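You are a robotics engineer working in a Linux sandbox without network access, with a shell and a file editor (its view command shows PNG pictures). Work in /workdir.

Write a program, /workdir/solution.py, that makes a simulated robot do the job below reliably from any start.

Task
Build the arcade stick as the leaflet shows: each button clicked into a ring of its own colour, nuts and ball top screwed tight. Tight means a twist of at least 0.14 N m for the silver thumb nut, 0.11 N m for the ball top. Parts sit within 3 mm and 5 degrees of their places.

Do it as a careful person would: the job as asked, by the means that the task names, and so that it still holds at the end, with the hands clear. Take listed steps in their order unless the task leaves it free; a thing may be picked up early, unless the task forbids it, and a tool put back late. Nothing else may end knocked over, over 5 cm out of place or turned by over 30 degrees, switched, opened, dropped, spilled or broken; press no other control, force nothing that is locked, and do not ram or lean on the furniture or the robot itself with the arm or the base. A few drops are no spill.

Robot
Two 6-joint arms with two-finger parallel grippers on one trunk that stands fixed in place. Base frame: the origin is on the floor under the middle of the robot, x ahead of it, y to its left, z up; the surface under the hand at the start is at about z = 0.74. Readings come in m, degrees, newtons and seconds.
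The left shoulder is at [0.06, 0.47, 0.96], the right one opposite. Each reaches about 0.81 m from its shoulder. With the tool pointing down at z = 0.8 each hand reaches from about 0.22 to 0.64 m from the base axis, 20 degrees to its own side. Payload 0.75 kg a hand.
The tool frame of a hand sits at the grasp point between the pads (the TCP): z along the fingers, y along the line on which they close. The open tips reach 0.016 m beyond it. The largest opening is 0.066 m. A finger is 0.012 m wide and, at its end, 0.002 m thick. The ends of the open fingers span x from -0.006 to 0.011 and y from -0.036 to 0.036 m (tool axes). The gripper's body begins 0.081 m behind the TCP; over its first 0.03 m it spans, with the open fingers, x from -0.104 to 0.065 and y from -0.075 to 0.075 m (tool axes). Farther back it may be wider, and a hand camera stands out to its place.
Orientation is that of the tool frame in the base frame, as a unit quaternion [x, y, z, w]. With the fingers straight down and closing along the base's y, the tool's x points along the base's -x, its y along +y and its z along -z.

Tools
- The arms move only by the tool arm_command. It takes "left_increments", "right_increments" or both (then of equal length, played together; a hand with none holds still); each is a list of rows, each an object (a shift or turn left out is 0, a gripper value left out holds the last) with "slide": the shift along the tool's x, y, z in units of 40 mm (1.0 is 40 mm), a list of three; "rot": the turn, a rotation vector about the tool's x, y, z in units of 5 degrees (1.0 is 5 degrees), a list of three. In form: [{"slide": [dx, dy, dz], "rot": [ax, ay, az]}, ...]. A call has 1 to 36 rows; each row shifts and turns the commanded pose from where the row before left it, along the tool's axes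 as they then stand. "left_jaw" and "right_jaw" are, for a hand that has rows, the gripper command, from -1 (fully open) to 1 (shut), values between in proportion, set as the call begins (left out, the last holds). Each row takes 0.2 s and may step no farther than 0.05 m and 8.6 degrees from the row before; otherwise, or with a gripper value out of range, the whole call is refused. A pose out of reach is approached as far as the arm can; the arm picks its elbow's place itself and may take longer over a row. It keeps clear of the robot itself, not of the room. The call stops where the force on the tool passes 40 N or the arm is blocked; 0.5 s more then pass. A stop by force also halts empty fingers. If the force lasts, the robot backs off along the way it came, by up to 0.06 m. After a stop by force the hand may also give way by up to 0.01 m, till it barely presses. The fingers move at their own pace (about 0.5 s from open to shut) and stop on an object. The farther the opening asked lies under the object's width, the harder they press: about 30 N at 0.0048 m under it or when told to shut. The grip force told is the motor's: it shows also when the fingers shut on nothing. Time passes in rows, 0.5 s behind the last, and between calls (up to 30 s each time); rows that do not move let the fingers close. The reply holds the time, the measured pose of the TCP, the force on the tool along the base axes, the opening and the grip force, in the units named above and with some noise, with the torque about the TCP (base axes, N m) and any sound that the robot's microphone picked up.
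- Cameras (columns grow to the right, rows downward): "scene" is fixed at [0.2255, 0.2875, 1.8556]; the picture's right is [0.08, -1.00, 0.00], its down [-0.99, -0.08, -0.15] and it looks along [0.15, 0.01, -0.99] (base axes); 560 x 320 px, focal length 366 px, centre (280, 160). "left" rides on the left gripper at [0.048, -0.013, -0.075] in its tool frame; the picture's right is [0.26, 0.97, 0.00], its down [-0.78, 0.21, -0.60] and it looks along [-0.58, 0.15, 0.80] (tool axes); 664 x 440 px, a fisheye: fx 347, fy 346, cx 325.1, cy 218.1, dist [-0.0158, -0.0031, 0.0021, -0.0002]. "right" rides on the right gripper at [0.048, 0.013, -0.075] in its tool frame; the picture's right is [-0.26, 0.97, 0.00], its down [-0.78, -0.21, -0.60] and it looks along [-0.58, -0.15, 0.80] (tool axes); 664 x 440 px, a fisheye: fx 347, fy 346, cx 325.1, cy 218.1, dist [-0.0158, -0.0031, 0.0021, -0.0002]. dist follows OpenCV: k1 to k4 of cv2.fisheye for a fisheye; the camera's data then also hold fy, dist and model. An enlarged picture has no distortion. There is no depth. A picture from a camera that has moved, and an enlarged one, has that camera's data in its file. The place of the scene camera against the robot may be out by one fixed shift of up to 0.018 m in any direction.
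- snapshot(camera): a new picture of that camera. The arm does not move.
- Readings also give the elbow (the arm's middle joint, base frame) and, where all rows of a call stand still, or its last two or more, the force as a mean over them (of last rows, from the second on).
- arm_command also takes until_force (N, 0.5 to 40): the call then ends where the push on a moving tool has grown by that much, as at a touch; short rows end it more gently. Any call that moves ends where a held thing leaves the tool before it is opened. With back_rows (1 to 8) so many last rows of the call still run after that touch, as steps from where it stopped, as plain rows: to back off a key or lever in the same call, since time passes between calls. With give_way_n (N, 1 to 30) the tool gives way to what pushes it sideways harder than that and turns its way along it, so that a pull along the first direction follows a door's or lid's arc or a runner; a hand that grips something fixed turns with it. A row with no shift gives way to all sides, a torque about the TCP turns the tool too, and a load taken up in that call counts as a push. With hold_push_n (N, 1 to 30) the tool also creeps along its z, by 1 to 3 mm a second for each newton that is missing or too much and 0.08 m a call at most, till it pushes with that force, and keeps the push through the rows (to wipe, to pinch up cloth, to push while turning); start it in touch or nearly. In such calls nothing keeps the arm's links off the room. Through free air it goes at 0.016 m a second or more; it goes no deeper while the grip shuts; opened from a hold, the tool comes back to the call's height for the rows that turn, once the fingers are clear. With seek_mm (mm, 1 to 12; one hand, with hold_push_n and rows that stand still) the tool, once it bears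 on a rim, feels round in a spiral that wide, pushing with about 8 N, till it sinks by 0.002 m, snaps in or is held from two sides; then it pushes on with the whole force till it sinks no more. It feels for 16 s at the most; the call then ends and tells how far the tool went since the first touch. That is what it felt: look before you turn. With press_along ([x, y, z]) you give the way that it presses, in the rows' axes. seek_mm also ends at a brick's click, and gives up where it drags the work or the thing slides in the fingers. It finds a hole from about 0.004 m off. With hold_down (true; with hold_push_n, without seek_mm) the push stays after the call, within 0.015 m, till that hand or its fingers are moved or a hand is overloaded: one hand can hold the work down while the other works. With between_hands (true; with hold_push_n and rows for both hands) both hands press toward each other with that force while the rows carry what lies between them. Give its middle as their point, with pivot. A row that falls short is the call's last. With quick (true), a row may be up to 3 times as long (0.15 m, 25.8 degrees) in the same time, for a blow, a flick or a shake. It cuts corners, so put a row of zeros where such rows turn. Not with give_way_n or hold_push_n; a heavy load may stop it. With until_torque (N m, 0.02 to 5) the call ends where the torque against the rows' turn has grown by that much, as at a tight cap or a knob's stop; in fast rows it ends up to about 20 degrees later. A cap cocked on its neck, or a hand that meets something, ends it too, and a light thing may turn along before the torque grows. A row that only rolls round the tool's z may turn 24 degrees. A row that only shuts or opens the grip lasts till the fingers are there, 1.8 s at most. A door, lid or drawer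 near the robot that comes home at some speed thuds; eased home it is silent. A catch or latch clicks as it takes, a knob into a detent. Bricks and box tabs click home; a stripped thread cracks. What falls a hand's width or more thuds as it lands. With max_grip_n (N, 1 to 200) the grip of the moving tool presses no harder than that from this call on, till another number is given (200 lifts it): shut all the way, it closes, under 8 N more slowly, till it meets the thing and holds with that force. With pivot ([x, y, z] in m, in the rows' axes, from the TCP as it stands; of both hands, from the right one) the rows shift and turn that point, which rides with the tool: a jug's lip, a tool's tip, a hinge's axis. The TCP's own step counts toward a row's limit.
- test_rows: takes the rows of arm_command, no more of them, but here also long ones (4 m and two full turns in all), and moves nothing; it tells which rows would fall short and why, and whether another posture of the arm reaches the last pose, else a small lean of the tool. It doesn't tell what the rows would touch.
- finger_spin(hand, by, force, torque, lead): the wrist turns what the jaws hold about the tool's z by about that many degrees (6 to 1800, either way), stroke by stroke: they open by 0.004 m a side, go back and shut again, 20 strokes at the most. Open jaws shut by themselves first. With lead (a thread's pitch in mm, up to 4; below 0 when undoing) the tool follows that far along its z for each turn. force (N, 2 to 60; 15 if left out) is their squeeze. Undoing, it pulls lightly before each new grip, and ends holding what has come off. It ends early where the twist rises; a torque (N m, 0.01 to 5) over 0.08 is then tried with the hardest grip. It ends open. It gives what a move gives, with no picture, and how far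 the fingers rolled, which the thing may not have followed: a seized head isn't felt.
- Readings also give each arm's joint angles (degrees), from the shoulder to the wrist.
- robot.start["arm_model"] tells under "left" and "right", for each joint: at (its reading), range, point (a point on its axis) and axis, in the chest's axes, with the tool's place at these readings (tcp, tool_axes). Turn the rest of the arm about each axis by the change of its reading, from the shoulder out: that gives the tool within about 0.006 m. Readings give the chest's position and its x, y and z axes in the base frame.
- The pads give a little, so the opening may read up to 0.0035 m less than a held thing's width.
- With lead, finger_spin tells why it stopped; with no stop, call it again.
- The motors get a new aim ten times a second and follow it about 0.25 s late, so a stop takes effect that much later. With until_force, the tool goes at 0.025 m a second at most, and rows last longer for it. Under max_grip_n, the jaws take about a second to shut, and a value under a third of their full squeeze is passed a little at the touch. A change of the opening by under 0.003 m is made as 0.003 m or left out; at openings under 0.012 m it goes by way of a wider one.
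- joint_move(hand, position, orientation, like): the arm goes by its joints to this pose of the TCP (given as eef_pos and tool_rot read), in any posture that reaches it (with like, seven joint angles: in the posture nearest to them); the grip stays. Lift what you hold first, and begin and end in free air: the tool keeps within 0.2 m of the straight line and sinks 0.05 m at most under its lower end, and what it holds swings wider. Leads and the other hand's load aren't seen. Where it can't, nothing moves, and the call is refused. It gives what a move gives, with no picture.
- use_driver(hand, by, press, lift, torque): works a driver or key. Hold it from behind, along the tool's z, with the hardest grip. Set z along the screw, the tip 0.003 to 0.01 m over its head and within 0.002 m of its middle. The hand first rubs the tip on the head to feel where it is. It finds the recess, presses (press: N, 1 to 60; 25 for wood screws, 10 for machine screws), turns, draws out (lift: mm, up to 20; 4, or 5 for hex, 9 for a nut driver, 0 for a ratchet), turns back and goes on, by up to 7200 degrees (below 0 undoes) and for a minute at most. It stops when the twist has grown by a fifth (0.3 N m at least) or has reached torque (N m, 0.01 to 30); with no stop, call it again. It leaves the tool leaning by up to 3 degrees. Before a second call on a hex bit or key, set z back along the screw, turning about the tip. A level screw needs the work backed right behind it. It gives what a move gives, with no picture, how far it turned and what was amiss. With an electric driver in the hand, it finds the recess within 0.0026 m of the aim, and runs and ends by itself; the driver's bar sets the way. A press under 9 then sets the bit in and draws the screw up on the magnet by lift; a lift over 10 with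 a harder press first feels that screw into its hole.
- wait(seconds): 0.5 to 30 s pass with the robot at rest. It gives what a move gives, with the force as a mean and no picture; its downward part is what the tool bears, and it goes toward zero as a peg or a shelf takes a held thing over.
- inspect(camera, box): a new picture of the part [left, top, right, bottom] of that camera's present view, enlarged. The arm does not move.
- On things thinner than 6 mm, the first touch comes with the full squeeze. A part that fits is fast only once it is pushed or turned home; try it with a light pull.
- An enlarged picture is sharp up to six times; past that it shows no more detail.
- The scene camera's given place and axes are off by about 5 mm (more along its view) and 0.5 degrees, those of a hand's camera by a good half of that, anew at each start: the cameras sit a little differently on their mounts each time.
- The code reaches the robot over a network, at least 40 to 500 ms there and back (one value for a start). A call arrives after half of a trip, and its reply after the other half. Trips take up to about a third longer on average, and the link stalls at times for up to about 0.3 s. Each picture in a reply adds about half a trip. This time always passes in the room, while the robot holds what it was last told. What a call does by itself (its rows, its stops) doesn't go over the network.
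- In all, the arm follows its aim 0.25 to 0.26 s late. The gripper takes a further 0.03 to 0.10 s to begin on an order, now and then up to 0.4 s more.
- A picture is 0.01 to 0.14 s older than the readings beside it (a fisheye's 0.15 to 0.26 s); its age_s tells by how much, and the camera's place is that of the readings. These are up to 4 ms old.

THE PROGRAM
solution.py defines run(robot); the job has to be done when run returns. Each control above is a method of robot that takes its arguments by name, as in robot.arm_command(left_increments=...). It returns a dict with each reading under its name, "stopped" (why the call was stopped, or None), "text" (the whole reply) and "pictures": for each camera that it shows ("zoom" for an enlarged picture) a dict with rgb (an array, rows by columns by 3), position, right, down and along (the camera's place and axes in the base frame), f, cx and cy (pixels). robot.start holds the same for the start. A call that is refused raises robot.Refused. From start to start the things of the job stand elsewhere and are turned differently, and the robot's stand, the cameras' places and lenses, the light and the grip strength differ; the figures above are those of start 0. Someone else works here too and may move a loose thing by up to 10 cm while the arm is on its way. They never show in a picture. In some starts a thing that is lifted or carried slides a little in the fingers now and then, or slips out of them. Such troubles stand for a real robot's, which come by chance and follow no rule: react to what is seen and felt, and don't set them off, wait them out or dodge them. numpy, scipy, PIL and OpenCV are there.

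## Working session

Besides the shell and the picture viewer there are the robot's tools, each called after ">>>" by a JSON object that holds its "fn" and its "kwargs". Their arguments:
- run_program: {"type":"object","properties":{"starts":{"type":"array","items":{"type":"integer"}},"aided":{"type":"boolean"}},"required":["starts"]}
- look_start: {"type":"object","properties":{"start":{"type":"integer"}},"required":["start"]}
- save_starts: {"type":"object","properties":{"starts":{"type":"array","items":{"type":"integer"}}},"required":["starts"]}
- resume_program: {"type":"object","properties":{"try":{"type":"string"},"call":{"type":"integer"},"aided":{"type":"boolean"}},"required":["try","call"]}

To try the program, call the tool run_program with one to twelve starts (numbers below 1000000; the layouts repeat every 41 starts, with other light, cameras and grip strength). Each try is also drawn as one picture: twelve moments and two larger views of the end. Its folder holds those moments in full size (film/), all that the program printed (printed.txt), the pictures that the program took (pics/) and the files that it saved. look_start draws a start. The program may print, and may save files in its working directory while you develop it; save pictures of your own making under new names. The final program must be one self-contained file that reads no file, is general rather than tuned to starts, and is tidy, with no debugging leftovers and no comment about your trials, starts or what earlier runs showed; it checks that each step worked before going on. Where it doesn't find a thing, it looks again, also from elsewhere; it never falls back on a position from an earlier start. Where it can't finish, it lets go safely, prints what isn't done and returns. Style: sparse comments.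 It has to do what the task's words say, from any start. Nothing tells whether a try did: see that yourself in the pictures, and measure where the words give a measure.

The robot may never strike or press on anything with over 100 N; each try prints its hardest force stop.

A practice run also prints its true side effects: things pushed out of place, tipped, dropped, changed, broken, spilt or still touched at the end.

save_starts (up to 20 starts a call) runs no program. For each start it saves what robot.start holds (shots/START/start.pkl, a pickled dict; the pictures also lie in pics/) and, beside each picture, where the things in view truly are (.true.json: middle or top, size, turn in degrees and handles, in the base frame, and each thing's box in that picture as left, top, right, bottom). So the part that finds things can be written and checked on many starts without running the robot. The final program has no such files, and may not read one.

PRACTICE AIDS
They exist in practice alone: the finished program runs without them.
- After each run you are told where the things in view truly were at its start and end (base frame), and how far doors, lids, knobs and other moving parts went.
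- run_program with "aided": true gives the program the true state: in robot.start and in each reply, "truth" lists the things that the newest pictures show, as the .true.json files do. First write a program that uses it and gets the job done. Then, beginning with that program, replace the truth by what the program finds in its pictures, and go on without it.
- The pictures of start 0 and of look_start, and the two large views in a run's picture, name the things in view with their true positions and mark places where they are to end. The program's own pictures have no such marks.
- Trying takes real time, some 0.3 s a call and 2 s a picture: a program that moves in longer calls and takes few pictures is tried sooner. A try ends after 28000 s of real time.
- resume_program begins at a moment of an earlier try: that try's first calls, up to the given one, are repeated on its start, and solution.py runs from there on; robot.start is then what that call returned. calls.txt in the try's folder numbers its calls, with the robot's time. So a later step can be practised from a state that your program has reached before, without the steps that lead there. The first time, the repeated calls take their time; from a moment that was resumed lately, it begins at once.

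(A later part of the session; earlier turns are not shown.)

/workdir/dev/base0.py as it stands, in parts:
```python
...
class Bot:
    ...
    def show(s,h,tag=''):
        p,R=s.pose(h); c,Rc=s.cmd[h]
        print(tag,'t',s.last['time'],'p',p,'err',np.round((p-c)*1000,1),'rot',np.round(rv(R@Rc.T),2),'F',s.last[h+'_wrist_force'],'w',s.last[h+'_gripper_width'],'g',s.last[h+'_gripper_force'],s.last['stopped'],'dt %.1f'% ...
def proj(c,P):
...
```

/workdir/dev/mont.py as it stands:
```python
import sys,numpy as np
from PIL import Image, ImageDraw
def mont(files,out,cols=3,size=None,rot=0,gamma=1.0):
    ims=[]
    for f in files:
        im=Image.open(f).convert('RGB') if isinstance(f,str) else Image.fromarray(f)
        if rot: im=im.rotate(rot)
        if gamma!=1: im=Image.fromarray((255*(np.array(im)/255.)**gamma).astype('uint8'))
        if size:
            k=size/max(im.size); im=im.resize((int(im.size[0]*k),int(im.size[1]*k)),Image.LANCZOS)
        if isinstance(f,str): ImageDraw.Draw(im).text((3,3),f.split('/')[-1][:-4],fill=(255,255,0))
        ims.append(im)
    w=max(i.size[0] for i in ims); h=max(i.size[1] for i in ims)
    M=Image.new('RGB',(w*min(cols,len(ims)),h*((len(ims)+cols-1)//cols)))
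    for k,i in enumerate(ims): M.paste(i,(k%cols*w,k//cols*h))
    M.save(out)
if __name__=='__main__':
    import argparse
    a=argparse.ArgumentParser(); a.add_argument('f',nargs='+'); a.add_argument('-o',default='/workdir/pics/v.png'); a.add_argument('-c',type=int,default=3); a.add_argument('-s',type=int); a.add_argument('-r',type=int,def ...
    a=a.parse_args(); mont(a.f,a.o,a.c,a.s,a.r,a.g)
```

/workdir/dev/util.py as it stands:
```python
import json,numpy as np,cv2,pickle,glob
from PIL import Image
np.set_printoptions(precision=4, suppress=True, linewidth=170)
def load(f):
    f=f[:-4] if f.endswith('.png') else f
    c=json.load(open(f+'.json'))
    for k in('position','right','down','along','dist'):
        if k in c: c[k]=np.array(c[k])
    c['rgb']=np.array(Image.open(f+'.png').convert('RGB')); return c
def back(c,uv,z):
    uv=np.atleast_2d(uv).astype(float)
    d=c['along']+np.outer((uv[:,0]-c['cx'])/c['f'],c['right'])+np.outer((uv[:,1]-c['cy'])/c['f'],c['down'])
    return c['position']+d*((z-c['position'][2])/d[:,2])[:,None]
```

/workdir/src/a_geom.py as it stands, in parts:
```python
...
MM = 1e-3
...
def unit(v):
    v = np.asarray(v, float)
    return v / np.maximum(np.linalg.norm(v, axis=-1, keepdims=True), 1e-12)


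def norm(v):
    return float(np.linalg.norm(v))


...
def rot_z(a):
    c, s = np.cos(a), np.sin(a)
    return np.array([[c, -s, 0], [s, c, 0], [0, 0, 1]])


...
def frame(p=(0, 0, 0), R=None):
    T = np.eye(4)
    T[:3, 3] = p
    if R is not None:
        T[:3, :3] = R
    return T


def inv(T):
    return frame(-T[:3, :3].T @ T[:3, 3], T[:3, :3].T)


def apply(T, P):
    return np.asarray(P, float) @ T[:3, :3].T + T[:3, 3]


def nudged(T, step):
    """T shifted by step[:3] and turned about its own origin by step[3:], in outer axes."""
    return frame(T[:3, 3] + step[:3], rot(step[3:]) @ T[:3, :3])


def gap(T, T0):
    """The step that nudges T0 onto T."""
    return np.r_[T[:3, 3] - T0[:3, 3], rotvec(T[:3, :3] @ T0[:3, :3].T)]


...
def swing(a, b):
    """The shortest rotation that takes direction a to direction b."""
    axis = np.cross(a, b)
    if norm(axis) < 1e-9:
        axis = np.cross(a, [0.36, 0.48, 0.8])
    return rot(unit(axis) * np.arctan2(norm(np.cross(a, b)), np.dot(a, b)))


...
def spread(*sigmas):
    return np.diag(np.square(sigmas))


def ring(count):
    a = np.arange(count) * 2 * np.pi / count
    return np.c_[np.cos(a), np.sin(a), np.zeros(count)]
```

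```bash
cd /workdir; cat > src/b_view.py <<'EOF'


# ---------------------------------------------------------------- pictures and model fits

class View:
    """A picture, its lens, the camera's place T and the solids that may block its sight."""

    def __init__(self, picture, T, blockers=()):
        self.rgb = np.asarray(picture["rgb"])
        self.T = T
        self.blockers = list(blockers)
        self.size = np.array(self.rgb.shape[1::-1])
        self.focal = np.array([picture["f"], picture.get("fy", picture["f"])], float)
        self.centre = np.array([picture["cx"], picture["cy"]], float) - 0.5
        self.dist = np.asarray(picture["dist"], float) if picture.get("model") == "fisheye" else None
        self.blurs = {}

    @property
    def eye(self):
        return self.T[:3, 3]

    def warp(self, angle):
        return angle * np.polyval(np.r_[self.dist[::-1], 1.0], angle * angle)

    def project(self, P):
        q = (np.asarray(P, float) - self.eye) @ self.T[:3, :3]
        if self.dist is None:
            return self.centre + self.focal * q[..., :2] / np.maximum(q[..., 2:], 1e-4)
        r = np.hypot(q[..., 0], q[..., 1]) + 1e-12
        return self.centre + self.focal * q[..., :2] * (self.warp(np.arctan2(r, q[..., 2])) / r)[..., None]

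    def rays(self, uv):
        xy = (np.asarray(uv, float) - self.centre) / self.focal
        depth = np.ones(xy.shape[:-1])
        if self.dist is not None:
            r = np.linalg.norm(xy, axis=-1) + 1e-12
            angle = r + 2 * r - 2 * self.warp(2 * r - self.warp(r)) + r - self.warp(r) - (2 * r - 2 * self.warp(2 * r - self.warp(r)))
            depth = r / np.tan(angle)
        return unit(np.concatenate([xy, depth[..., None]], -1)) @ self.T[:3, :3].T

    def on_level(self, uv, z):
        rays = self.rays(uv)
        return self.eye + rays * ((z - self.eye[2]) / np.minimum(rays[..., 2:], -1e-3))

    def scale(self, point):
        """Pixels per metre at a point."""
        return self.focal[0] / norm(point - self.eye)

    def inside(self, uv, margin=3):
        ok = np.all((uv > margin) & (uv < self.size - 1 - margin), -1)
        if self.dist is not None:
            ok &= np.linalg.norm(uv - self.size / 2, axis=-1) < 0.53 * self.size[0]
        return ok

    def sees(self, P):
        ok = self.inside(self.project(P))
        for shape, T in self.blockers:
            back = inv(T)
            ok[ok] = ~shape.hides(apply(back, self.eye), apply(back, P[ok]))
        return ok

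    def sample(self, uv, blur=1.0):
        blur = 2 ** (round(2 * np.log2(max(blur, 0.7))) / 2)
        if blur not in self.blurs:
            self.blurs[blur] = cv2.GaussianBlur(self.rgb.astype(np.float32), (0, 0), blur)
        flat = np.asarray(uv, np.float32).reshape(-1, 2)
        grid = np.resize(flat, (len(flat) // 512 + 1, 512, 2))
        out = cv2.remap(self.blurs[blur], grid, None, cv2.INTER_LINEAR, borderMode=cv2.BORDER_REPLICATE)
        return out.reshape(-1, 3)[:len(flat)].reshape(np.shape(uv)[:-1] + (3,))

    def edges_across(self, uv, normal, reach, polarity, keep=3):
        """Offsets along each normal to the strongest edges within reach, and their contrasts."""
        step = max(1.0, reach / 8)
        count = int(np.ceil(reach / step)) + 2
        along = normal[:, ::-1] * [1, -1]
        grid = (uv[:, None, None] + normal[:, None, None] * (np.arange(-count, count + 1) * step)[:, None, None]
                + along[:, None, None] * (np.arange(-2, 3) * 1.3 * step)[:, None])
        colour = np.sqrt(self.sample(grid, 0.9 * step) + 6)
        across = (colour[:, 2:] - colour[:, :-2]).mean(2)
        sideways = (colour[:, 1:-1, 3:] - colour[:, 1:-1, :2]).mean(2) * 2 / 3.9
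        strength = np.linalg.norm(across, axis=-1)
        mid, before, after = strength[:, 1:-1], strength[:, :-2], strength[:, 2:]
        contrast = mid - 1.5 * np.linalg.norm(sideways, axis=-1)[:, 1:-1]
        wrong_way = polarity[:, None] * across.sum(-1)[:, 1:-1] > 0
        contrast[(mid < before) | (mid <= after) | wrong_way] = 0
        fine = 0.5 * (before - after) / np.minimum(before - 2 * mid + after, -1e-6)
        offsets = (np.arange(2 - count, count - 1) + np.clip(fine, -0.5, 0.5)) * step
        best = np.argsort(-contrast, 1)[:, :keep]
        return np.take_along_axis(offsets, best, 1), np.maximum(np.take_along_axis(contrast, best, 1), 0)


class Hull:
    """A convex solid, from its corners in mm."""

    def __init__(self, corners):
        self.corners = np.asarray(corners, float) * MM
        planes = np.unique(ConvexHull(self.corners).equations.round(7), axis=0)
        self.normals, self.offsets = planes[:, :3], planes[:, 3]

    def hides(self, eye, P, skin):
        start = P @ self.normals.T + self.offsets + skin
        rate = (eye - P) @ self.normals.T
        t = -start / np.where(np.abs(rate) < 1e-12, 1e-12, rate)
        enter = np.where(rate < 0, t, 0).max(1, initial=0)
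        return enter < np.where(rate < 0, 1, t).min(1, initial=1)


def box_corners(x, y, z):
    return np.array(list(itertools.product(x, y, z)), float)


class Shape:
    """Edges and solids of a rigid thing, given in mm in its own axes.

    Every edge sample has a direction to the outside and a polarity: 1 where the inside is known
    to be the brighter side, -1 where it is the darker one, else 0."""

    def __init__(self, pitch=2.0, skin=0.15):
        self.pitch, self.skin = pitch, skin * MM
        self.solids, self.rounds, self.balls = [], [], []
        self.samples = np.zeros((0, 10))

    def add(self, points, tangents, outward, polarity):
        block = np.zeros((len(points), 10))
        block[:, :3], block[:, 3:6], block[:, 6:9], block[:, 9] = points * MM, tangents, outward, polarity
        self.samples = np.vstack([self.samples, block])
        return self

    def line(self, a, b, outward=(0, 0, 0), polarity=0):
        a, b = np.array(a, float), np.array(b, float)
        count = max(1, round(norm(b - a) / self.pitch))
        return self.add(a + np.outer((np.arange(count) + 0.5) / count, b - a), unit(b - a), outward, polarity)

    def rect(self, x, y, z, polarity=0):
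        for side, out in enumerate((-1, 1)):
            self.line((x[side], y[0], z), (x[side], y[1], z), (out, 0, 0), polarity)
            self.line((x[0], y[side], z), (x[1], y[side], z), (0, out, 0), polarity)
        return self

    def block(self, x, y, z):
        self.solids.append(Hull(box_corners(x, y, z)))
        return self

    def box(self, x, y, z, foot=True):
        for a, b in itertools.product(x, y):
            self.line((a, b, z[0]), (a, b, z[1]))
        if foot:
            self.rect(x, y, z[0])
        return self.rect(x, y, z[1]).block(x, y, z)

    def circle(self, radius, z, at=(0, 0), polarity=0):
        out = ring(max(12, round(2 * np.pi * radius / self.pitch)))
        return self.add(out * radius + (*at, z), np.cross(UP, out), out, polarity)

    def cylinder(self, radius, z, at=(0, 0), rims=(0, 1), top_radius=None):
        radii = (radius, top_radius or radius)
        self.solids.append(Hull(np.vstack([ring(24) * r + (*at, h) for r, h in zip(radii, z)])))
        self.rounds.append((np.array(radii) * MM, np.array(z) * MM, np.array([*at, 0]) * MM))
        for end in rims:
            self.circle(radii[end], z[end], at)
        return self

    def ball(self, radius, z):
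        self.balls.append((radius * MM, z * MM * UP))
        self.solids.append(Hull(np.vstack([(ring(12) * np.cos(a) + np.sin(a) * UP) * radius + z * UP
                                           for a in np.linspace(-1.4, 1.4, 7)])))
        return self

    def hides(self, eye, P):
        hidden = np.zeros(len(P), bool)
        for solid in self.solids:
            hidden |= solid.hides(eye, P, self.skin)
        return hidden

    def outline(self, eye):
        """The edge samples that an eye at this place can see."""
        parts = [self.samples]
        for radii, z, at in self.rounds:
            flat = (eye - at) * [1, 1, 0]
            count = max(2, round((z[1] - z[0]) / MM / self.pitch))
            share = (np.arange(count) + 0.5) / count
            cosine = (radii[0] + (radii[1] - radii[0]) * (eye[2] - z[0]) / (z[1] - z[0])) / max(norm(flat), 1e-6)
            for side in (-1, 1) if abs(cosine) < 0.9 else ():
                out = rot_z(side * np.arccos(cosine)) @ unit(flat)
                a, b = (at + out * r + h * UP for r, h in zip(radii, z))
                parts.append(np.c_[a + np.outer(share, b - a), np.tile([*unit(b - a), *out, 0], (count, 1))])
        for radius, at in self.balls:
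            towards, sine = unit(eye - at), radius / norm(eye - at)
            out = ring(round(2 * np.pi * radius / MM / self.pitch)) @ swing(UP, towards).T
            points = at + radius * (sine * towards + np.sqrt(1 - sine ** 2) * out)
            parts.append(np.c_[points, np.cross(towards, out), out, np.zeros(len(out))])
        samples = np.vstack(parts)
        return samples[~self.hides(eye, samples[:, :3])]


class Fit:
    """A shape's fitted place, what the picture told about it, and the share of its edges found."""

    def __init__(self, T, information=None, score=0.0, count=0):
        self.T, self.score, self.count = T, score, count
        self.information = np.zeros((6, 6)) if information is None else information


def visible_edges(view, shape, T):
    samples = shape.outline(apply(inv(T), view.eye))
    samples = samples[view.sees(apply(T, samples[:, :3]))]
    P = apply(T, samples[:, :3])
    uv = view.project(P)
    tangent = view.project(P + 1e-4 * samples[:, 3:6] @ T[:3, :3].T) - uv
    normal = unit(tangent[:, ::-1] * [1, -1])
    outward = np.sum((view.project(P + 1e-4 * samples[:, 6:9] @ T[:3, :3].T) - uv) * normal, 1)
    return samples[:, :3], uv, normal, samples[:, 9] * np.sign(outward)


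def fit_shape(view, shape, T, covariance, reach, prior=None):
    """Moves a shape from T onto the picture's edges, searching `reach` metres to either side."""
    prior = T if prior is None else prior
    stiffness = np.linalg.inv(covariance)
    scale = view.scale(T[:3, 3])
    noise = max(0.6, 0.12 * MM * scale)
    reach, finest = reach * scale, 4 * noise
    reaches = [max(reach * 0.6 ** k, finest) for k in range(max(0, int(np.log(reach / finest) / 0.51)) + 3)]
    for reach in reaches:
        points, uv, normal, polarity = visible_edges(view, shape, T)
        if len(points) < 8:
            return Fit(T)
        offsets, contrast = view.edges_across(uv, normal, reach, polarity)
        trust = np.clip((contrast - 0.06) / 0.35, 0, 1) * (0.5 + 0.5 * contrast / (contrast.max(1, keepdims=True) + 1e-6))
        rows = np.arange(len(points))
        for width in (0.6 * reach, 0.4 * reach, 0.3 * reach):
            P = apply(T, points)
            now = view.project(P)
            misses = offsets - np.sum((now - uv) * normal, 1)[:, None]
            weights = trust / (1 + (misses / width) ** 2) ** 2
            pick = weights.argmax(1)
            miss, weight = misses[rows, pick], weights[rows, pick]
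            slope = np.stack([np.sum((view.project(P + 1e-5 * e) - now) * normal, 1) for e in np.eye(3)], 1) / 1e-5
            J = np.c_[slope, np.cross(P - T[:3, 3], slope)]
            weighted = J.T * weight / (width ** 2 * max(1.0, len(points) / 60))
            information = weighted @ J
            T = nudged(T, np.linalg.solve(information + stiffness, weighted @ miss - stiffness @ gap(T, prior)))
    return Fit(T, information, float(weight.mean()), len(points))
EOF
python3 - <<'EOF'
import re
s=open('/workdir/src/b_view.py').read()
s=s.replace("            angle = r + 2 * r - 2 * self.warp(2 * r - self.warp(r)) + r - self.warp(r) - (2 * r - 2 * self.warp(2 * r - self.warp(r)))\n","            angle = r\n            for _ in range(3):\n                angle = angle + r - self.warp(angle)\n")
open('/workdir/src/b_view.py','w').write(s)
EOF
cat > dev/core.py <<'EOF'
import glob as _g
for _f in sorted(_g.glob('/workdir/src/[a-y]_*.py')):
    exec(compile(open(_f).read(),_f,'exec'))
import sys; sys.path.insert(0,'/workdir/dev')
from util import *
from mont import mont
def camT(c): return frame(c['position'],Rotation.from_matrix(np.c_[c['right'],c['down'],c['along']]).as_matrix())
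def draw(view,items,k=1,gamma=0.7):
    im=(255*(view.rgb/255.)**gamma).astype('u1'); im=cv2.resize(im,None,fx=k,fy=k,interpolation=cv2.INTER_CUBIC)
    for i,(sh,T) in enumerate(items):
        _,uv,_,_=visible_edges(view,sh,T)
        for u in uv: cv2.circle(im,tuple(np.round(((u+0.5)*k-0.5)*16).astype(int)),14,[(255,0,255),(0,255,255),(255,255,0)][i%3],-1,cv2.LINE_AA,4)
    return im
def shots(run):
    """(file, hand, picture, last readings) for each picture of an old-style log"""
    L=pickle.load(open(f'/workdir/runs/{run}/log.pkl','rb'))
    F=[f for f in sorted(glob.glob(f'/workdir/runs/{run}/pics/*.png')) if '/000_' not in f]; out=[]
    for n,k,r,p in L:
        if 'left_eef_pos' in r: last=r
        if n in('inspect','snapshot'): f=F[len(out)]; out.append((f,k['camera'],load(f),last))
    return out
def toolT(r,h): return frame(r[h+'_eef_pos'],Rotation.from_quat(r[h+'_tool_rot']).as_matrix())
EOF
cat > dev/finger.py <<'EOF'
from core import *
from scipy.optimize import least_squares
D=[(run+h,h,r[h+'_gripper_width'],c,inv(toolT(r,h))@camT(c)) for run in ['007_start3','007_start9'] for f,h,c,r in shots(run) if 'zoom' in f and r[h+'_gripper_width']>0.01]
D+=[('006'+h,h,r[h+'_gripper_width'],c,inv(toolT(r,h))@camT(c)) for f,h,c,r in shots('006_start0') if f[-12:-9] in('032','038','062','027','056')]
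keys=sorted(set(d[0] for d in D)); M0={d[0]:d[4] for d in D}
# vertices of the +y finger, mm, y from the pad: C tip near, Dd tip far, E far base, B tip outer, A outer base
def verts(x): return dict(C=np.r_[x[0],0,x[1]],D=np.r_[x[2],0,x[1]],E=np.r_[x[3],x[4],-40],B=np.r_[x[0],x[5],x[1]],A=np.r_[x[6],x[7],-20])
def P(v,s,w): return (v*[1,s,1])*MM+[0,s*w/2,0]
x=np.r_[6,16,-6,-20,0,1.5,16,14.]; dm=np.zeros((len(keys),6))
man={('007_start9left',.0659):[(-1,(90,92),(84,169),(0,330),(0,95)),(1,(610,223),(577,286),(655,663),(663,247))],('007_start9left',.033):[(-1,(229,127),(217,203),(45,663),(0,165)),(1,(491,193),(462,260),(507,663),(663,292))],
('007_start3left',.0329):[(-1,(255,121),(241,192),(77,663),(0,165)),(1,(511,186),(483,252),(539,663),(663,268))],('007_start3left',.05):[(-1,(186,103),(173,181),(0,590),(0,121))],
('007_start3right',.0329):[(-1,(175,180),(210,242),(164,663),(0,280)),(1,(438,113),(451,185),(633,663),(663,144))],('007_start9right',.033):[(-1,(172,168),(204,235),(155,663),(0,264)),(1,(431,104),(444,176),(628,663),(663,131))],('007_start9right',.0659):[(-1,(57,198),(92,259),(39,519),(0,225))]}
def view(d,dm): return View(d[3],nudged(M0[d[0]],dm[keys.index(d[0])]))
def pri(x,dm): return np.r_[(dm/[.002,.002,.002,.006,.006,.006]).ravel(),(x[1]-16)/0.2,(x[0]+x[2])/0.3,x[4]/1,(x[5]-1.5)/1]
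def dl(v,a,b,q):
    a,b=v.project(np.array([a,b])); t=unit(b-a); return (q[0]-a[0])*t[1]-(q[1]-a[1])*t[0]
def res(z):
    x,dm=z[:8],z[8:].reshape(-1,6)*1e-3; V=verts(x); r=[]
    for d in D:
        for s,C,Dd,E,A in man.get((d[0],d[2]),[]):
            v=view(d,dm); p={k:P(V[k],s,d[2]) for k in V}
            r+=list((v.project(p['C'])-C)/3)+list((v.project(p['D'])-Dd)/3)+[dl(v,p['D'],p['E'],E)/2,dl(v,p['B'],p['A'],A)/4]
    return np.r_[r,pri(x,dm)]
z=least_squares(res,np.r_[x,dm.ravel()],loss='soft_l1').x; print(z[:8]); print(keys); print(z[8:].reshape(-1,6))
for reach in (40,20,8,4,4):
    obs=[]; x,dm=z[:8],z[8:].reshape(-1,6)*1e-3; V=verts(x)
    for d in D:
        v=view(d,dm)
        if reach>8 and not d[0].startswith('006'): rr=8
        else: rr=reach
        for s in(-1,1):
            for a,b,n in(('C','D',8),('D','E',25),('B','A',16)):
                t=(np.arange(n)+.7)/(n+.4); pa,pb=P(V[a],s,d[2]),P(V[b],s,d[2]); Q=pa+np.outer(t,pb-pa); uv=v.project(Q); nn=unit((v.project(Q+(pb-pa)*1e-3)-uv)[:,::-1]*[1,-1])
                ok=v.inside(uv,8)
                if not ok.any(): continue
                o,c=v.edges_across(uv[ok],nn[ok],rr,np.zeros(ok.sum()),1); g=c[:,0]>0.8
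                obs.append((d,s,a,b,t[ok][g],(uv[ok]+nn[ok]*o)[g],nn[ok][g]))
    def res(z):
        x,dm=z[:8],z[8:].reshape(-1,6)*1e-3; V=verts(x); r=[]; vs={id(d):view(d,dm) for d in D}
        for d,s,a,b,t,q,nn in obs:
            pa,pb=P(V[a],s,d[2]),P(V[b],s,d[2]); r.append(np.sum((vs[id(d)].project(pa+np.outer(t,pb-pa))-q)*nn,1))
        return np.concatenate(r+[pri(x,dm)])
    o=least_squares(res,z,loss='cauchy',f_scale=reach/4,max_nfev=25); z=o.x; print(reach,z[:8],np.median(abs(o.fun)))
print(z[8:].reshape(-1,6))
pickle.dump({k:nudged(M0[k],z[8:].reshape(-1,6)[i]*1e-3) for i,k in enumerate(keys)},open('/workdir/dev/mounts.pkl','wb'))
x,dm=z[:8],z[8:].reshape(-1,6)*1e-3; V=verts(x); ims=[]
for d in D[::3]:
    sh=Shape()
    for s in(-1,1):
        for a,b in('CD','DE','BA'): sh.line(P(V[a],s,d[2])/MM,P(V[b],s,d[2])/MM)
    ims.append(draw(view(d,dm),[(sh,np.eye(4))]))
mont(ims,'/workdir/pics/v.png',3,450)
EOF
cd dev; time python3 finger.py
```

```text
[  5.0659  16.0133  -4.9801 -25.3003   5.6278   1.6518  12.1089  17.8489]
['006left', '007_start3left', '007_start3right', '007_start9left', '007_start9right']
[[-0.      0.      0.     -0.     -0.     -0.    ]
 [-6.1138 -5.6181  0.0493  2.5677 -0.5486  0.6095]
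 [-4.1226  0.4635 -1.6097 -2.4788 -4.0964  1.9312]
 [-4.1092 -3.2559  1.3887  3.56   -0.3034 -1.9907]
 [-4.5918  1.2314 -2.9956 -3.2008 -3.5284  0.8795]]
40 [  5.0587  16.0151  -4.8442 -24.7818   5.5762   2.022   12.2558  17.8522] 0.2745040002379861
20 [  5.0446  16.0619  -4.8598 -24.8212   5.5993   2.0521  12.3068  17.8667] 0.2109127489822871
8 [  5.0201  16.0478  -4.9121 -24.9113   5.595    2.0152  12.2348  17.8588] 0.1800099919729926
4 [  4.9934  16.0226  -4.9485 -24.9347   5.5666   1.9732  12.1608  17.8258] 0.17140810308388696
4 [  4.9939  16.0226  -4.9489 -24.9315   5.5648   1.97    12.1584  17.8286] 0.16958302306106182
[[-1.779   0.6403 -2.9661  3.274  -1.7987 -4.8928]
 [-5.8435 -5.6788 -0.3184  4.1194 -1.8779 -1.0357]
 [-4.2207  0.7646 -2.5708 -1.6566  1.0707  4.7125]
 [-4.1368 -3.5711  0.9633  2.4512  1.172  -5.1474]
 [-4.4676  1.2241 -3.4202 -3.7883 -2.6957  0.6164]]
real	0m5.769s
user	0m7.392s
sys	0m0.258s
```

View /workdir/pics/v.png

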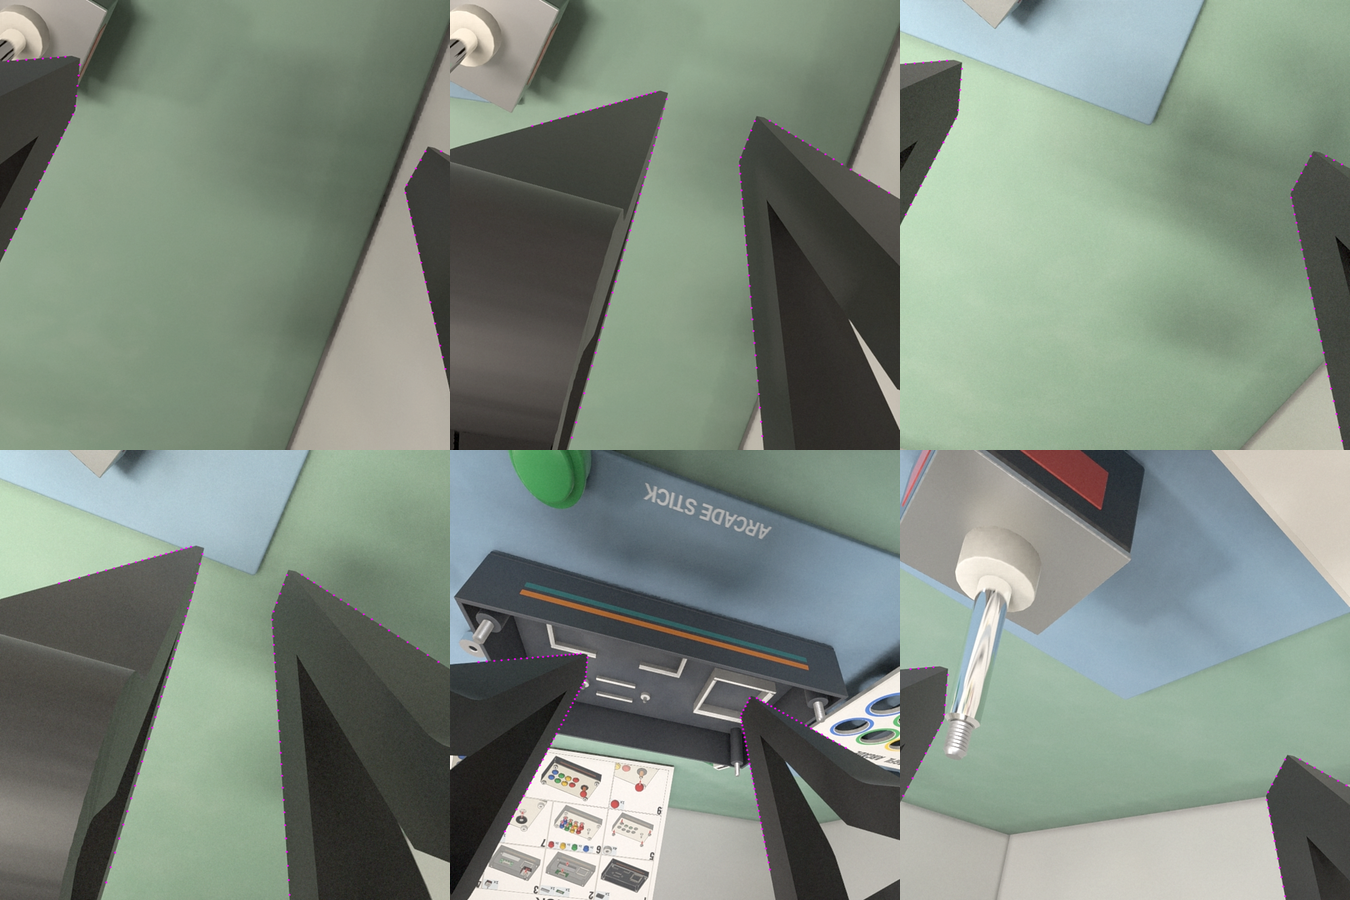

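```bash
cd /workdir
cat > src/c_models.py <<'EOF'


# ---------------------------------------------------------------- the hand and the parts (mm)

FINGER_TIP = [(8.6, 0, 16), (-1.35, 0, 16), (8.6, 2, 16), (-1.35, 2, 16)]
FINGER_WAIST = [(15.8, 3.6, -20), (-14.2, 3.6, -20), (15.8, 17.8, -20), (-14.2, 17.8, -20)]
FINGER_BASE = [(x, y, z) for x, z in ((16, -20), (-15, -20), (28, -33), (32, -45), (30, -81), (-30, -81))
               for y in (4 - z / 20, 28)]


def fingers(width, grow=0.0):
    """The two fingers at an opening, in the tool's axes."""
    shape = Shape(pitch=1.0, skin=0.15 - grow)
    for side in (-1, 1):
        def at(points):
            return (np.array(points, float) + (0, width / MM / 2, 0)) * (1, side, 1)
        shape.solids += [Hull(at(FINGER_TIP + FINGER_WAIST)), Hull(at(FINGER_BASE))]
        near, far, outer, far_base, outer_base = at(FINGER_TIP[:3] + [(-21.3, 5.56, -40), FINGER_WAIST[2]])
        shape.line(near, far, (0, -side, 0), -1).line(far, far_base, (0, -side, 0), -1)
        shape.line(outer, outer_base, (1, 0, 1), -1)
    return shape
EOF
cat > dev/ba.py <<'EOF'
from core import *
from scipy.optimize import least_squares
M=pickle.load(open('mounts.pkl','rb'))['006left']; M[0,3]+=0.0036
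S=[(f,c,r) for f,h,c,r in shots('006_start0') if h=='left']
names='fl H wall sqy sqi sqo sqh wx wy wi wo wl wh wg bx by pin ri ro rl rh bossr bossh sx sy postr studr studh'.split()
g0=dict(fl=4,H=46,wall=3,sqy=79,sqi=27,sqo=31,sqh=14,wx=-35,wy=-42,wi=18,wo=20.5,wl=56.5,wh=10,wg=20,bx=33,by=-42,pin=33,ri=12.5,ro=15,rl=20,rh=9,bossr=4.5,bossh=9,sx=66,sy=116,postr=7,studr=3,studh=62)
def case(g):
    s=Shape(pitch=3); fl=g['fl']; w=g['wall']; H=g['H']
    s.rect((-80,80),(-130,130),H).rect((-80+w,80-w),(-130+w,130-w),H)
    for a in(-1,1):
        s.block((a*80,a*(80-w)),(-130,130),(0,H)).block((-80,80),(a*130,a*(130-w)),(0,H))
        for b in(-1,1):
            at=(a*g['sx'],b*g['sy']); s.cylinder(g['postr'],(fl,H),at,(1,)).cylinder(g['studr'],(H,g['studh']-2),at,()); s.line((a*80,b*130,2),(a*80,b*130,H))
    y=g['sqy']; i,o,h=g['sqi'],g['sqo'],g['sqh']
    s.rect((-o,o),(y-o,y+o),h,1).rect((-i,i),(y-i,y+i),h).rect((-o,o),(y-o,y+o),fl).rect((-i,i),(y-i,y+i),fl)
    for a in(-1,1):
        s.block((a*i,a*o),(y-o,y+o),(fl,h)).block((-o,o),(y+a*i,y+a*o),(fl,h))
        t=g['wo']-g['wi']
        s.box(sorted((g['wx']+a*g['wi'],g['wx']+a*g['wo'])),(g['wy']+g['wg'],g['wy']+g['wl']),(fl,g['wh']))
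        s.box(sorted((g['wx']+a*g['wi'],g['wx']+a*g['wo'])),(g['wy']-g['wl'],g['wy']-g['wg']),(fl,g['wh']))
        s.box((g['wx']-g['wo'],g['wx']+g['wo']),sorted((g['wy']+a*g['wl'],g['wy']+a*(g['wl']+t))),(fl,g['wh']))
        s.box(sorted((g['bx']+a*g['ri'],g['bx']+a*g['ro'])),(g['by']-g['rl'],g['by']+g['rl']),(fl,g['rh']))
        s.cylinder(g['bossr'],(fl,g['bossh']),(g['bx'],g['by']+a*g['pin']))
    return s
def panel(g):
    s=Shape(pitch=3); s.box((-80,80),(-130,130),(-4,0))
    for k in range(8):
        at=(g['hx%d'%k],g['hy%d'%k]); s.circle(g['hr'],0,at).circle(g['ring'],0,at,-1).circle(g['ringi'],0,at,1)
    s.circle(g['shr'],0,(0,g['shy']),-1)
    for a in(-1,1):
        for b in(-1,1): s.circle(g['sr'],0,(a*g['psx'],b*g['psy']),-1)
    return s
p0=dict(hr=14.5,ring=19.5,ringi=16,shr=9,shy=79,sr=3.7,psx=66,psy=116)
for k,(x,y) in enumerate([(16,17),(-28,17),(26,-22),(-18,-22),(25,-59),(-18,-59),(18,-97),(-24,-97)]): p0['hx%d'%k]=x; p0['hy%d'%k]=y
def mk(i):
    f,c,r=S[i]; Tt=toolT(r,'left'); return View(c,Tt@M,[(fingers(r['left_gripper_width'],0.6),Tt)])
TC=frame((0.44,0.328,0.748)); TP=frame((0.405,0.628,0.774))
def search(v,sh,T):
    best=None
    for dx,dy in itertools.product((-.016,0,.016),repeat=2):
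        f=fit_shape(v,sh,nudged(T,np.r_[dx,dy,0,0,0,0]),spread(.02,.02,.01,.07,.07,.07),0.008)
        if best is None or f.score>best.score: best=f
    return best
if __name__=='__main__':
    ims=[]; out={}
    for sh,T,idx,nm in((case(g0),TC,(1,3,5,7,9),'case'),(panel(p0),TP,(21,23,25),'panel')):
        for i in idx:
            v=mk(i); f=search(v,sh,T); out[i]=f.T; print(S[i][0][-12:],round(f.score,2),f.count,gap(f.T,T)*[1e3,1e3,1e3,57.3,57.3,57.3]); ims.append(draw(v,[(sh,f.T)]))
    v=mk(0); v.blockers=[]; im=draw(v,[]); Tt=toolT(S[0][2],'left'); uv=np.stack(np.meshgrid(np.arange(664),np.arange(440)),-1).reshape(-1,2)
    m=fingers(0.066,0.6).hides(M[:3,3],apply(inv(Tt),v.eye+v.rays(uv)*0.2)).reshape(440,664); im[m,0]=im[m,0]//2+100; ims.append(im)
    pickle.dump(out,open('ba0.pkl','wb')); mont(ims,'/workdir/pics/v.png',3,500)
EOF
cd dev; time python3 ba.py
```

```text
003_zoom.png 0.44 1061 [ 3.3608  3.8074  5.2796  1.1491 -1.3647  1.535 ]
009_zoom.png 0.29 1259 [ 1.9092  0.6832  4.2987  1.0344 -1.6648  1.1846]
015_zoom.png 0.18 1333 [ 3.302   1.1999  3.8694  0.4285 -0.8585  0.4319]
020_zoom.png 0.21 1173 [ 2.6561  0.5871 -0.4375  0.0633 -0.6648  1.1662]
027_zoom.png 0.22 960 [ 0.9588 -2.6914  3.6237 -1.0674  0.4199 -0.2808]
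062_zoom.png 0.29 1017 [ 1.4049  5.2298  0.6358  1.5084 -0.218   1.4363]
068_zoom.png 0.38 1227 [ 3.1837 -0.7191  1.9078  0.3512 -1.3193  1.0056]
074_zoom.png 0.29 1164 [-4.4018  3.2184 -2.3992  0.1207  0.9699  1.4348]
real	0m8.004s
user	0m8.346s
sys	0m0.216s
```

View /workdir/pics/v.png

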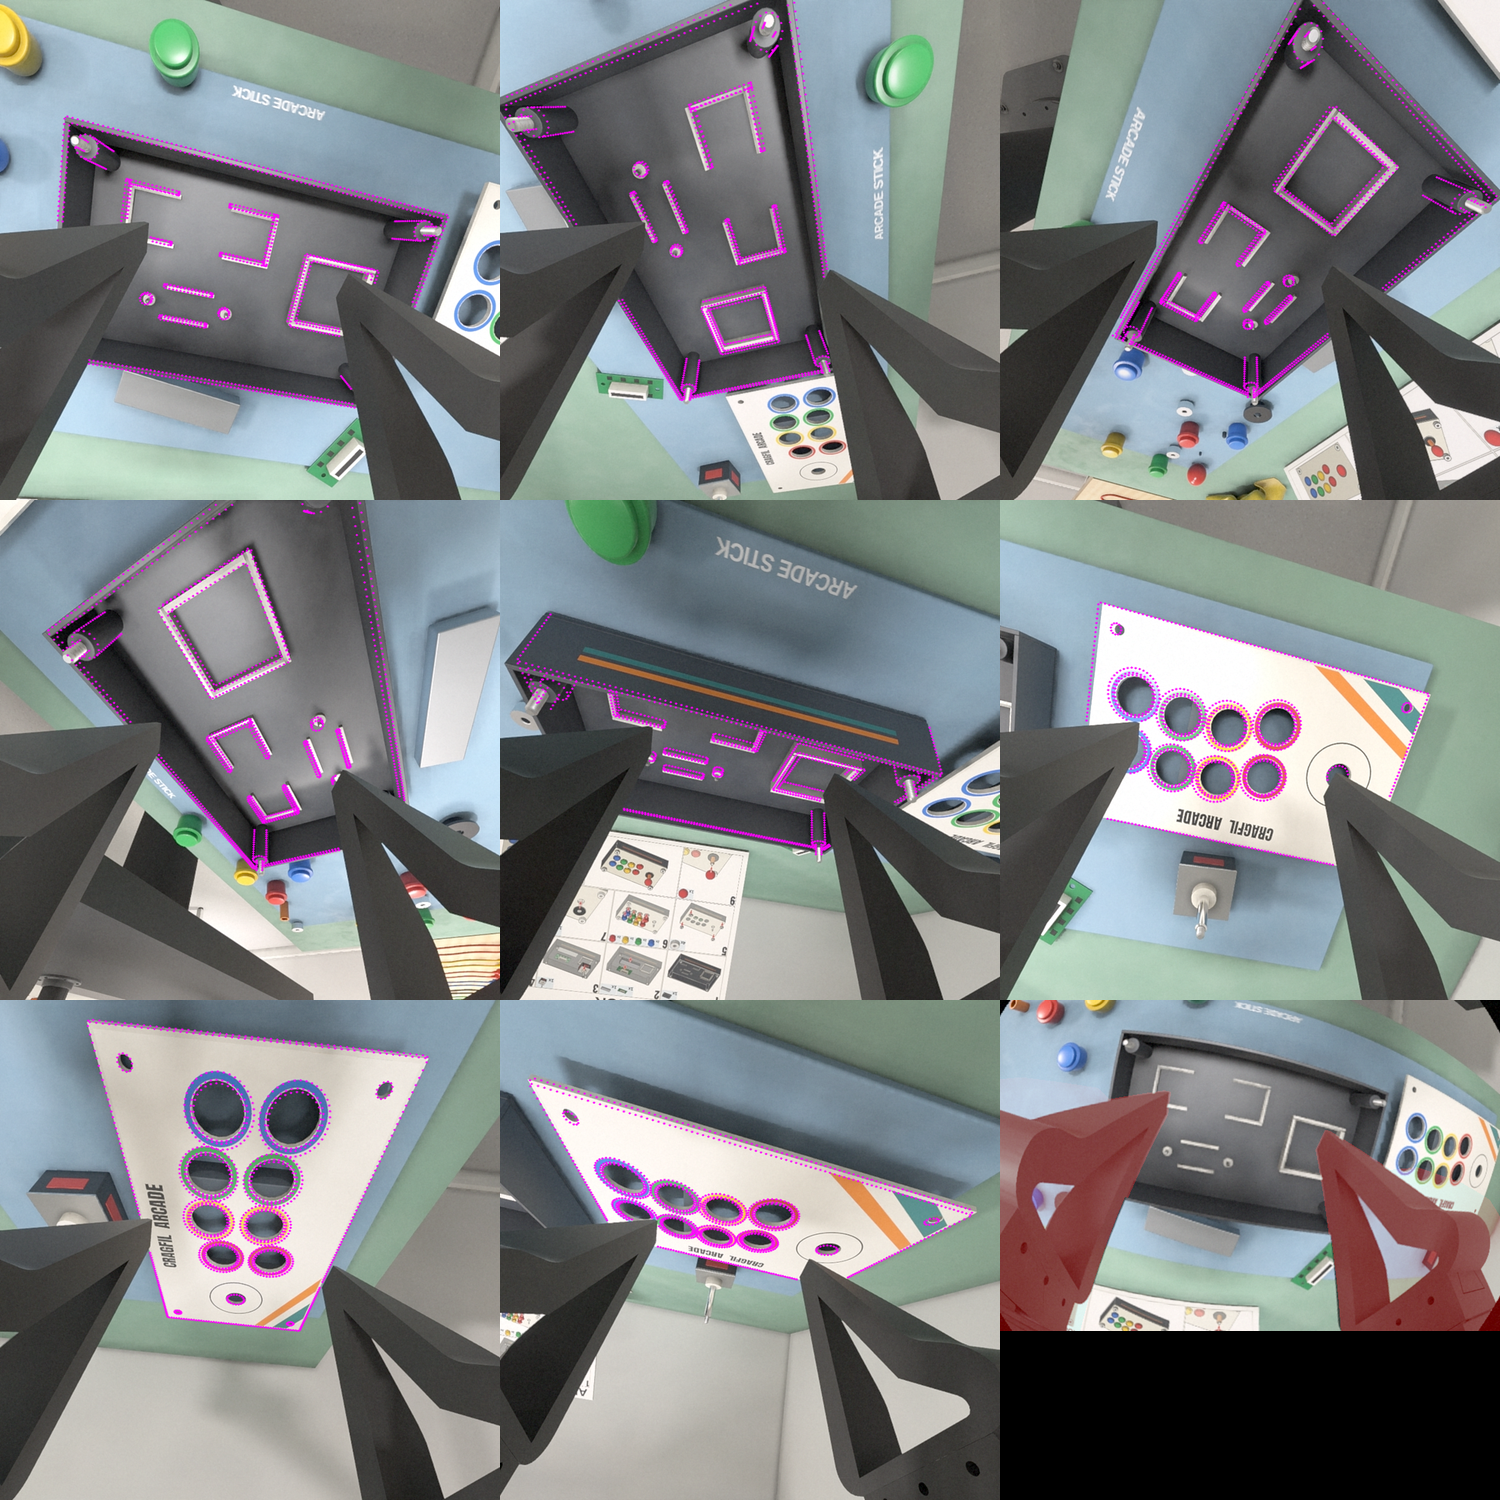

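```bash
cd /workdir/dev; cat > bal.py <<'EOF'
from core import *
from scipy.spatial import cKDTree
def bundle(make,g,views,Ts,reaches,fixed=(),sig=2.0,psig=None):
    g=dict(g); names=[k for k in g if k not in fixed]; n=len(names); Ts=list(Ts); T0=list(Ts); g0=dict(g)
    for reach in reaches:
        sh=make(g); shs=[make({**g,k:g[k]+0.003}) for k in names]
        A=np.zeros((n+6*len(views),)*2); b=np.zeros(len(A)); sc=[]
        for vi,(v,T) in enumerate(zip(views,Ts)):
            pts,uv,nn,pol=visible_edges(v,sh,T); eye=apply(inv(T),v.eye)
            off,con=v.edges_across(uv,nn,reach,pol); w=np.clip((con-.06)/.35,0,1)*(0.5+0.5*con/(con.max(1,keepdims=True)+1e-6))/(1+(off/(0.4*reach))**2)**2
            k=w.argmax(1); miss=off[np.arange(len(k)),k]; w=w.max(1); sc.append(round(float(w.mean()),2))
            P=apply(T,pts); slope=np.stack([np.sum((v.project(P+1e-5*e)-uv)*nn,1) for e in np.eye(3)],1)/1e-5
            J=np.zeros((len(P),len(A))); J[:,n+6*vi:n+6*vi+6]=np.c_[slope,np.cross(P-T[:3,3],slope)]
            for j,s2 in enumerate(shs):
                q=s2.outline(eye)[:,:3]; d,i=cKDTree(q).query(pts); dp=(q[i]-pts)/0.003; dp[d>2e-5]=0
                J[:,j]=np.sum((dp@T[:3,:3].T)*slope,1)
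            W=w/(0.4*reach)**2; A+=(J.T*W)@J; b+=(J.T*W)@miss
            if psig is not None:
                K=np.diag(1/np.square(psig)); s=slice(n+6*vi,n+6*vi+6); A[s,s]+=K; b[s]-=K@gap(T,T0[vi])
        A[np.arange(n),np.arange(n)]+=1/sig**2; A+=np.eye(len(A))*1e-3
        d=np.linalg.solve(A,b)
        for j,k in enumerate(names): g[k]+=d[j]
        Ts=[nudged(T,d[n+6*i:n+6*i+6]) for i,T in enumerate(Ts)]
    print(sc,{k:round(float(x),2) for k,x in g.items()})
    return g,Ts
EOF
cat > ba2.py <<'EOF'
from ba import *; from bal import *
o=pickle.load(open('ba0.pkl','rb'))
idx=(21,23,25); V=[mk(i) for i in idx]
p,Tp=bundle(panel,p0,V,[o[i] for i in idx],(8,8,6,6,4,4,3,3,2,2,2))
for T in Tp: print(gap(T,TP)*[1e3,1e3,1e3,57.3,57.3,57.3])
ims=[draw(V[1],[(panel(p),Tp[1])],1.4)]
idx=(1,3,5,7,9); V=[mk(i) for i in idx]
g,Tc=bundle(case,{**g0,'sqo':30.5,'sqh':12,'wh':8,'rh':8},V,[o[i] for i in idx],(12,12,10,8,8,6,6,4,4,3,3,2,2,2),fixed=('fl',))
for T in Tc: print(gap(T,TC)*[1e3,1e3,1e3,57.3,57.3,57.3])
ims+=[draw(V[i],[(case(g),Tc[i])],1.4) for i in(1,3,4)]
pickle.dump((p,Tp,g,Tc),open('ba1.pkl','wb'))
mont(ims,'/workdir/pics/v.png',2,800)
EOF
time python3 ba2.py
```

```text
[0.83, 0.75, 0.49] {'hr': 14.21, 'ring': 18.54, 'ringi': 15.81, 'shr': 10.11, 'shy': 77.54, 'sr': 3.31, 'psx': 65.92, 'psy': 115.94, 'hx0': 14.93, 'hy0': 16.08, 'hx1': -27.05, 'hy1': 15.99, 'hx2': 24.89, 'hy2': -21.91, 'hx3': -17.05, 'hy3': -22.01, 'hx4': 24.94, 'hy4': -59.91, 'hx5': -17.03, 'hy5': -59.96, 'hx6': 18.96, 'hy6': -97.88, 'hx7': -22.98, 'hy7': -97.94}
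[ 1.1264  7.1756  0.4106  1.745  -0.8117  1.3726]
[ 2.9964 -0.7389  2.0585  0.3484 -1.6184  0.9494]
[-6.1204  4.0579 -1.8784 -0.2001  0.5854  1.0284]
[0.75, 0.66, 0.62, 0.53, 0.5] {'fl': 4.0, 'H': 44.82, 'wall': 2.95, 'sqy': 77.99, 'sqi': 26.49, 'sqo': 30.75, 'sqh': 10.92, 'wx': -34.66, 'wy': -39.89, 'wi': 19.07, 'wo': 19.08, 'wl': 58.93, 'wh': 4.82, 'wg': 19.92, 'bx': 32.14, 'by': -39.91, 'pin': 32.64, 'ri': 13.45, 'ro': 13.45, 'rl': 20.14, 'rh': 3.37, 'bossr': 4.34, 'bossh': 4.56, 'sx': 65.95, 'sy': 116.01, 'postr': 7.04, 'studr': 3.09, 'studh': 62.0}
[ 3.3791  3.7484  6.3992  1.1857 -1.3896  1.554 ]
[ 1.9662 -0.692   7.8766  0.2121 -1.1466  1.5226]
[ 4.8466  1.962   8.3971  0.4974 -1.0619  1.4724]
[ 4.4616  1.9025  5.3269  0.6349 -0.8006  1.7139]
[-0.0996 -5.6002  9.7706 -1.0079 -0.74    0.7619]
real	0m24.976s
user	0m33.471s
sys	0m0.191s
```

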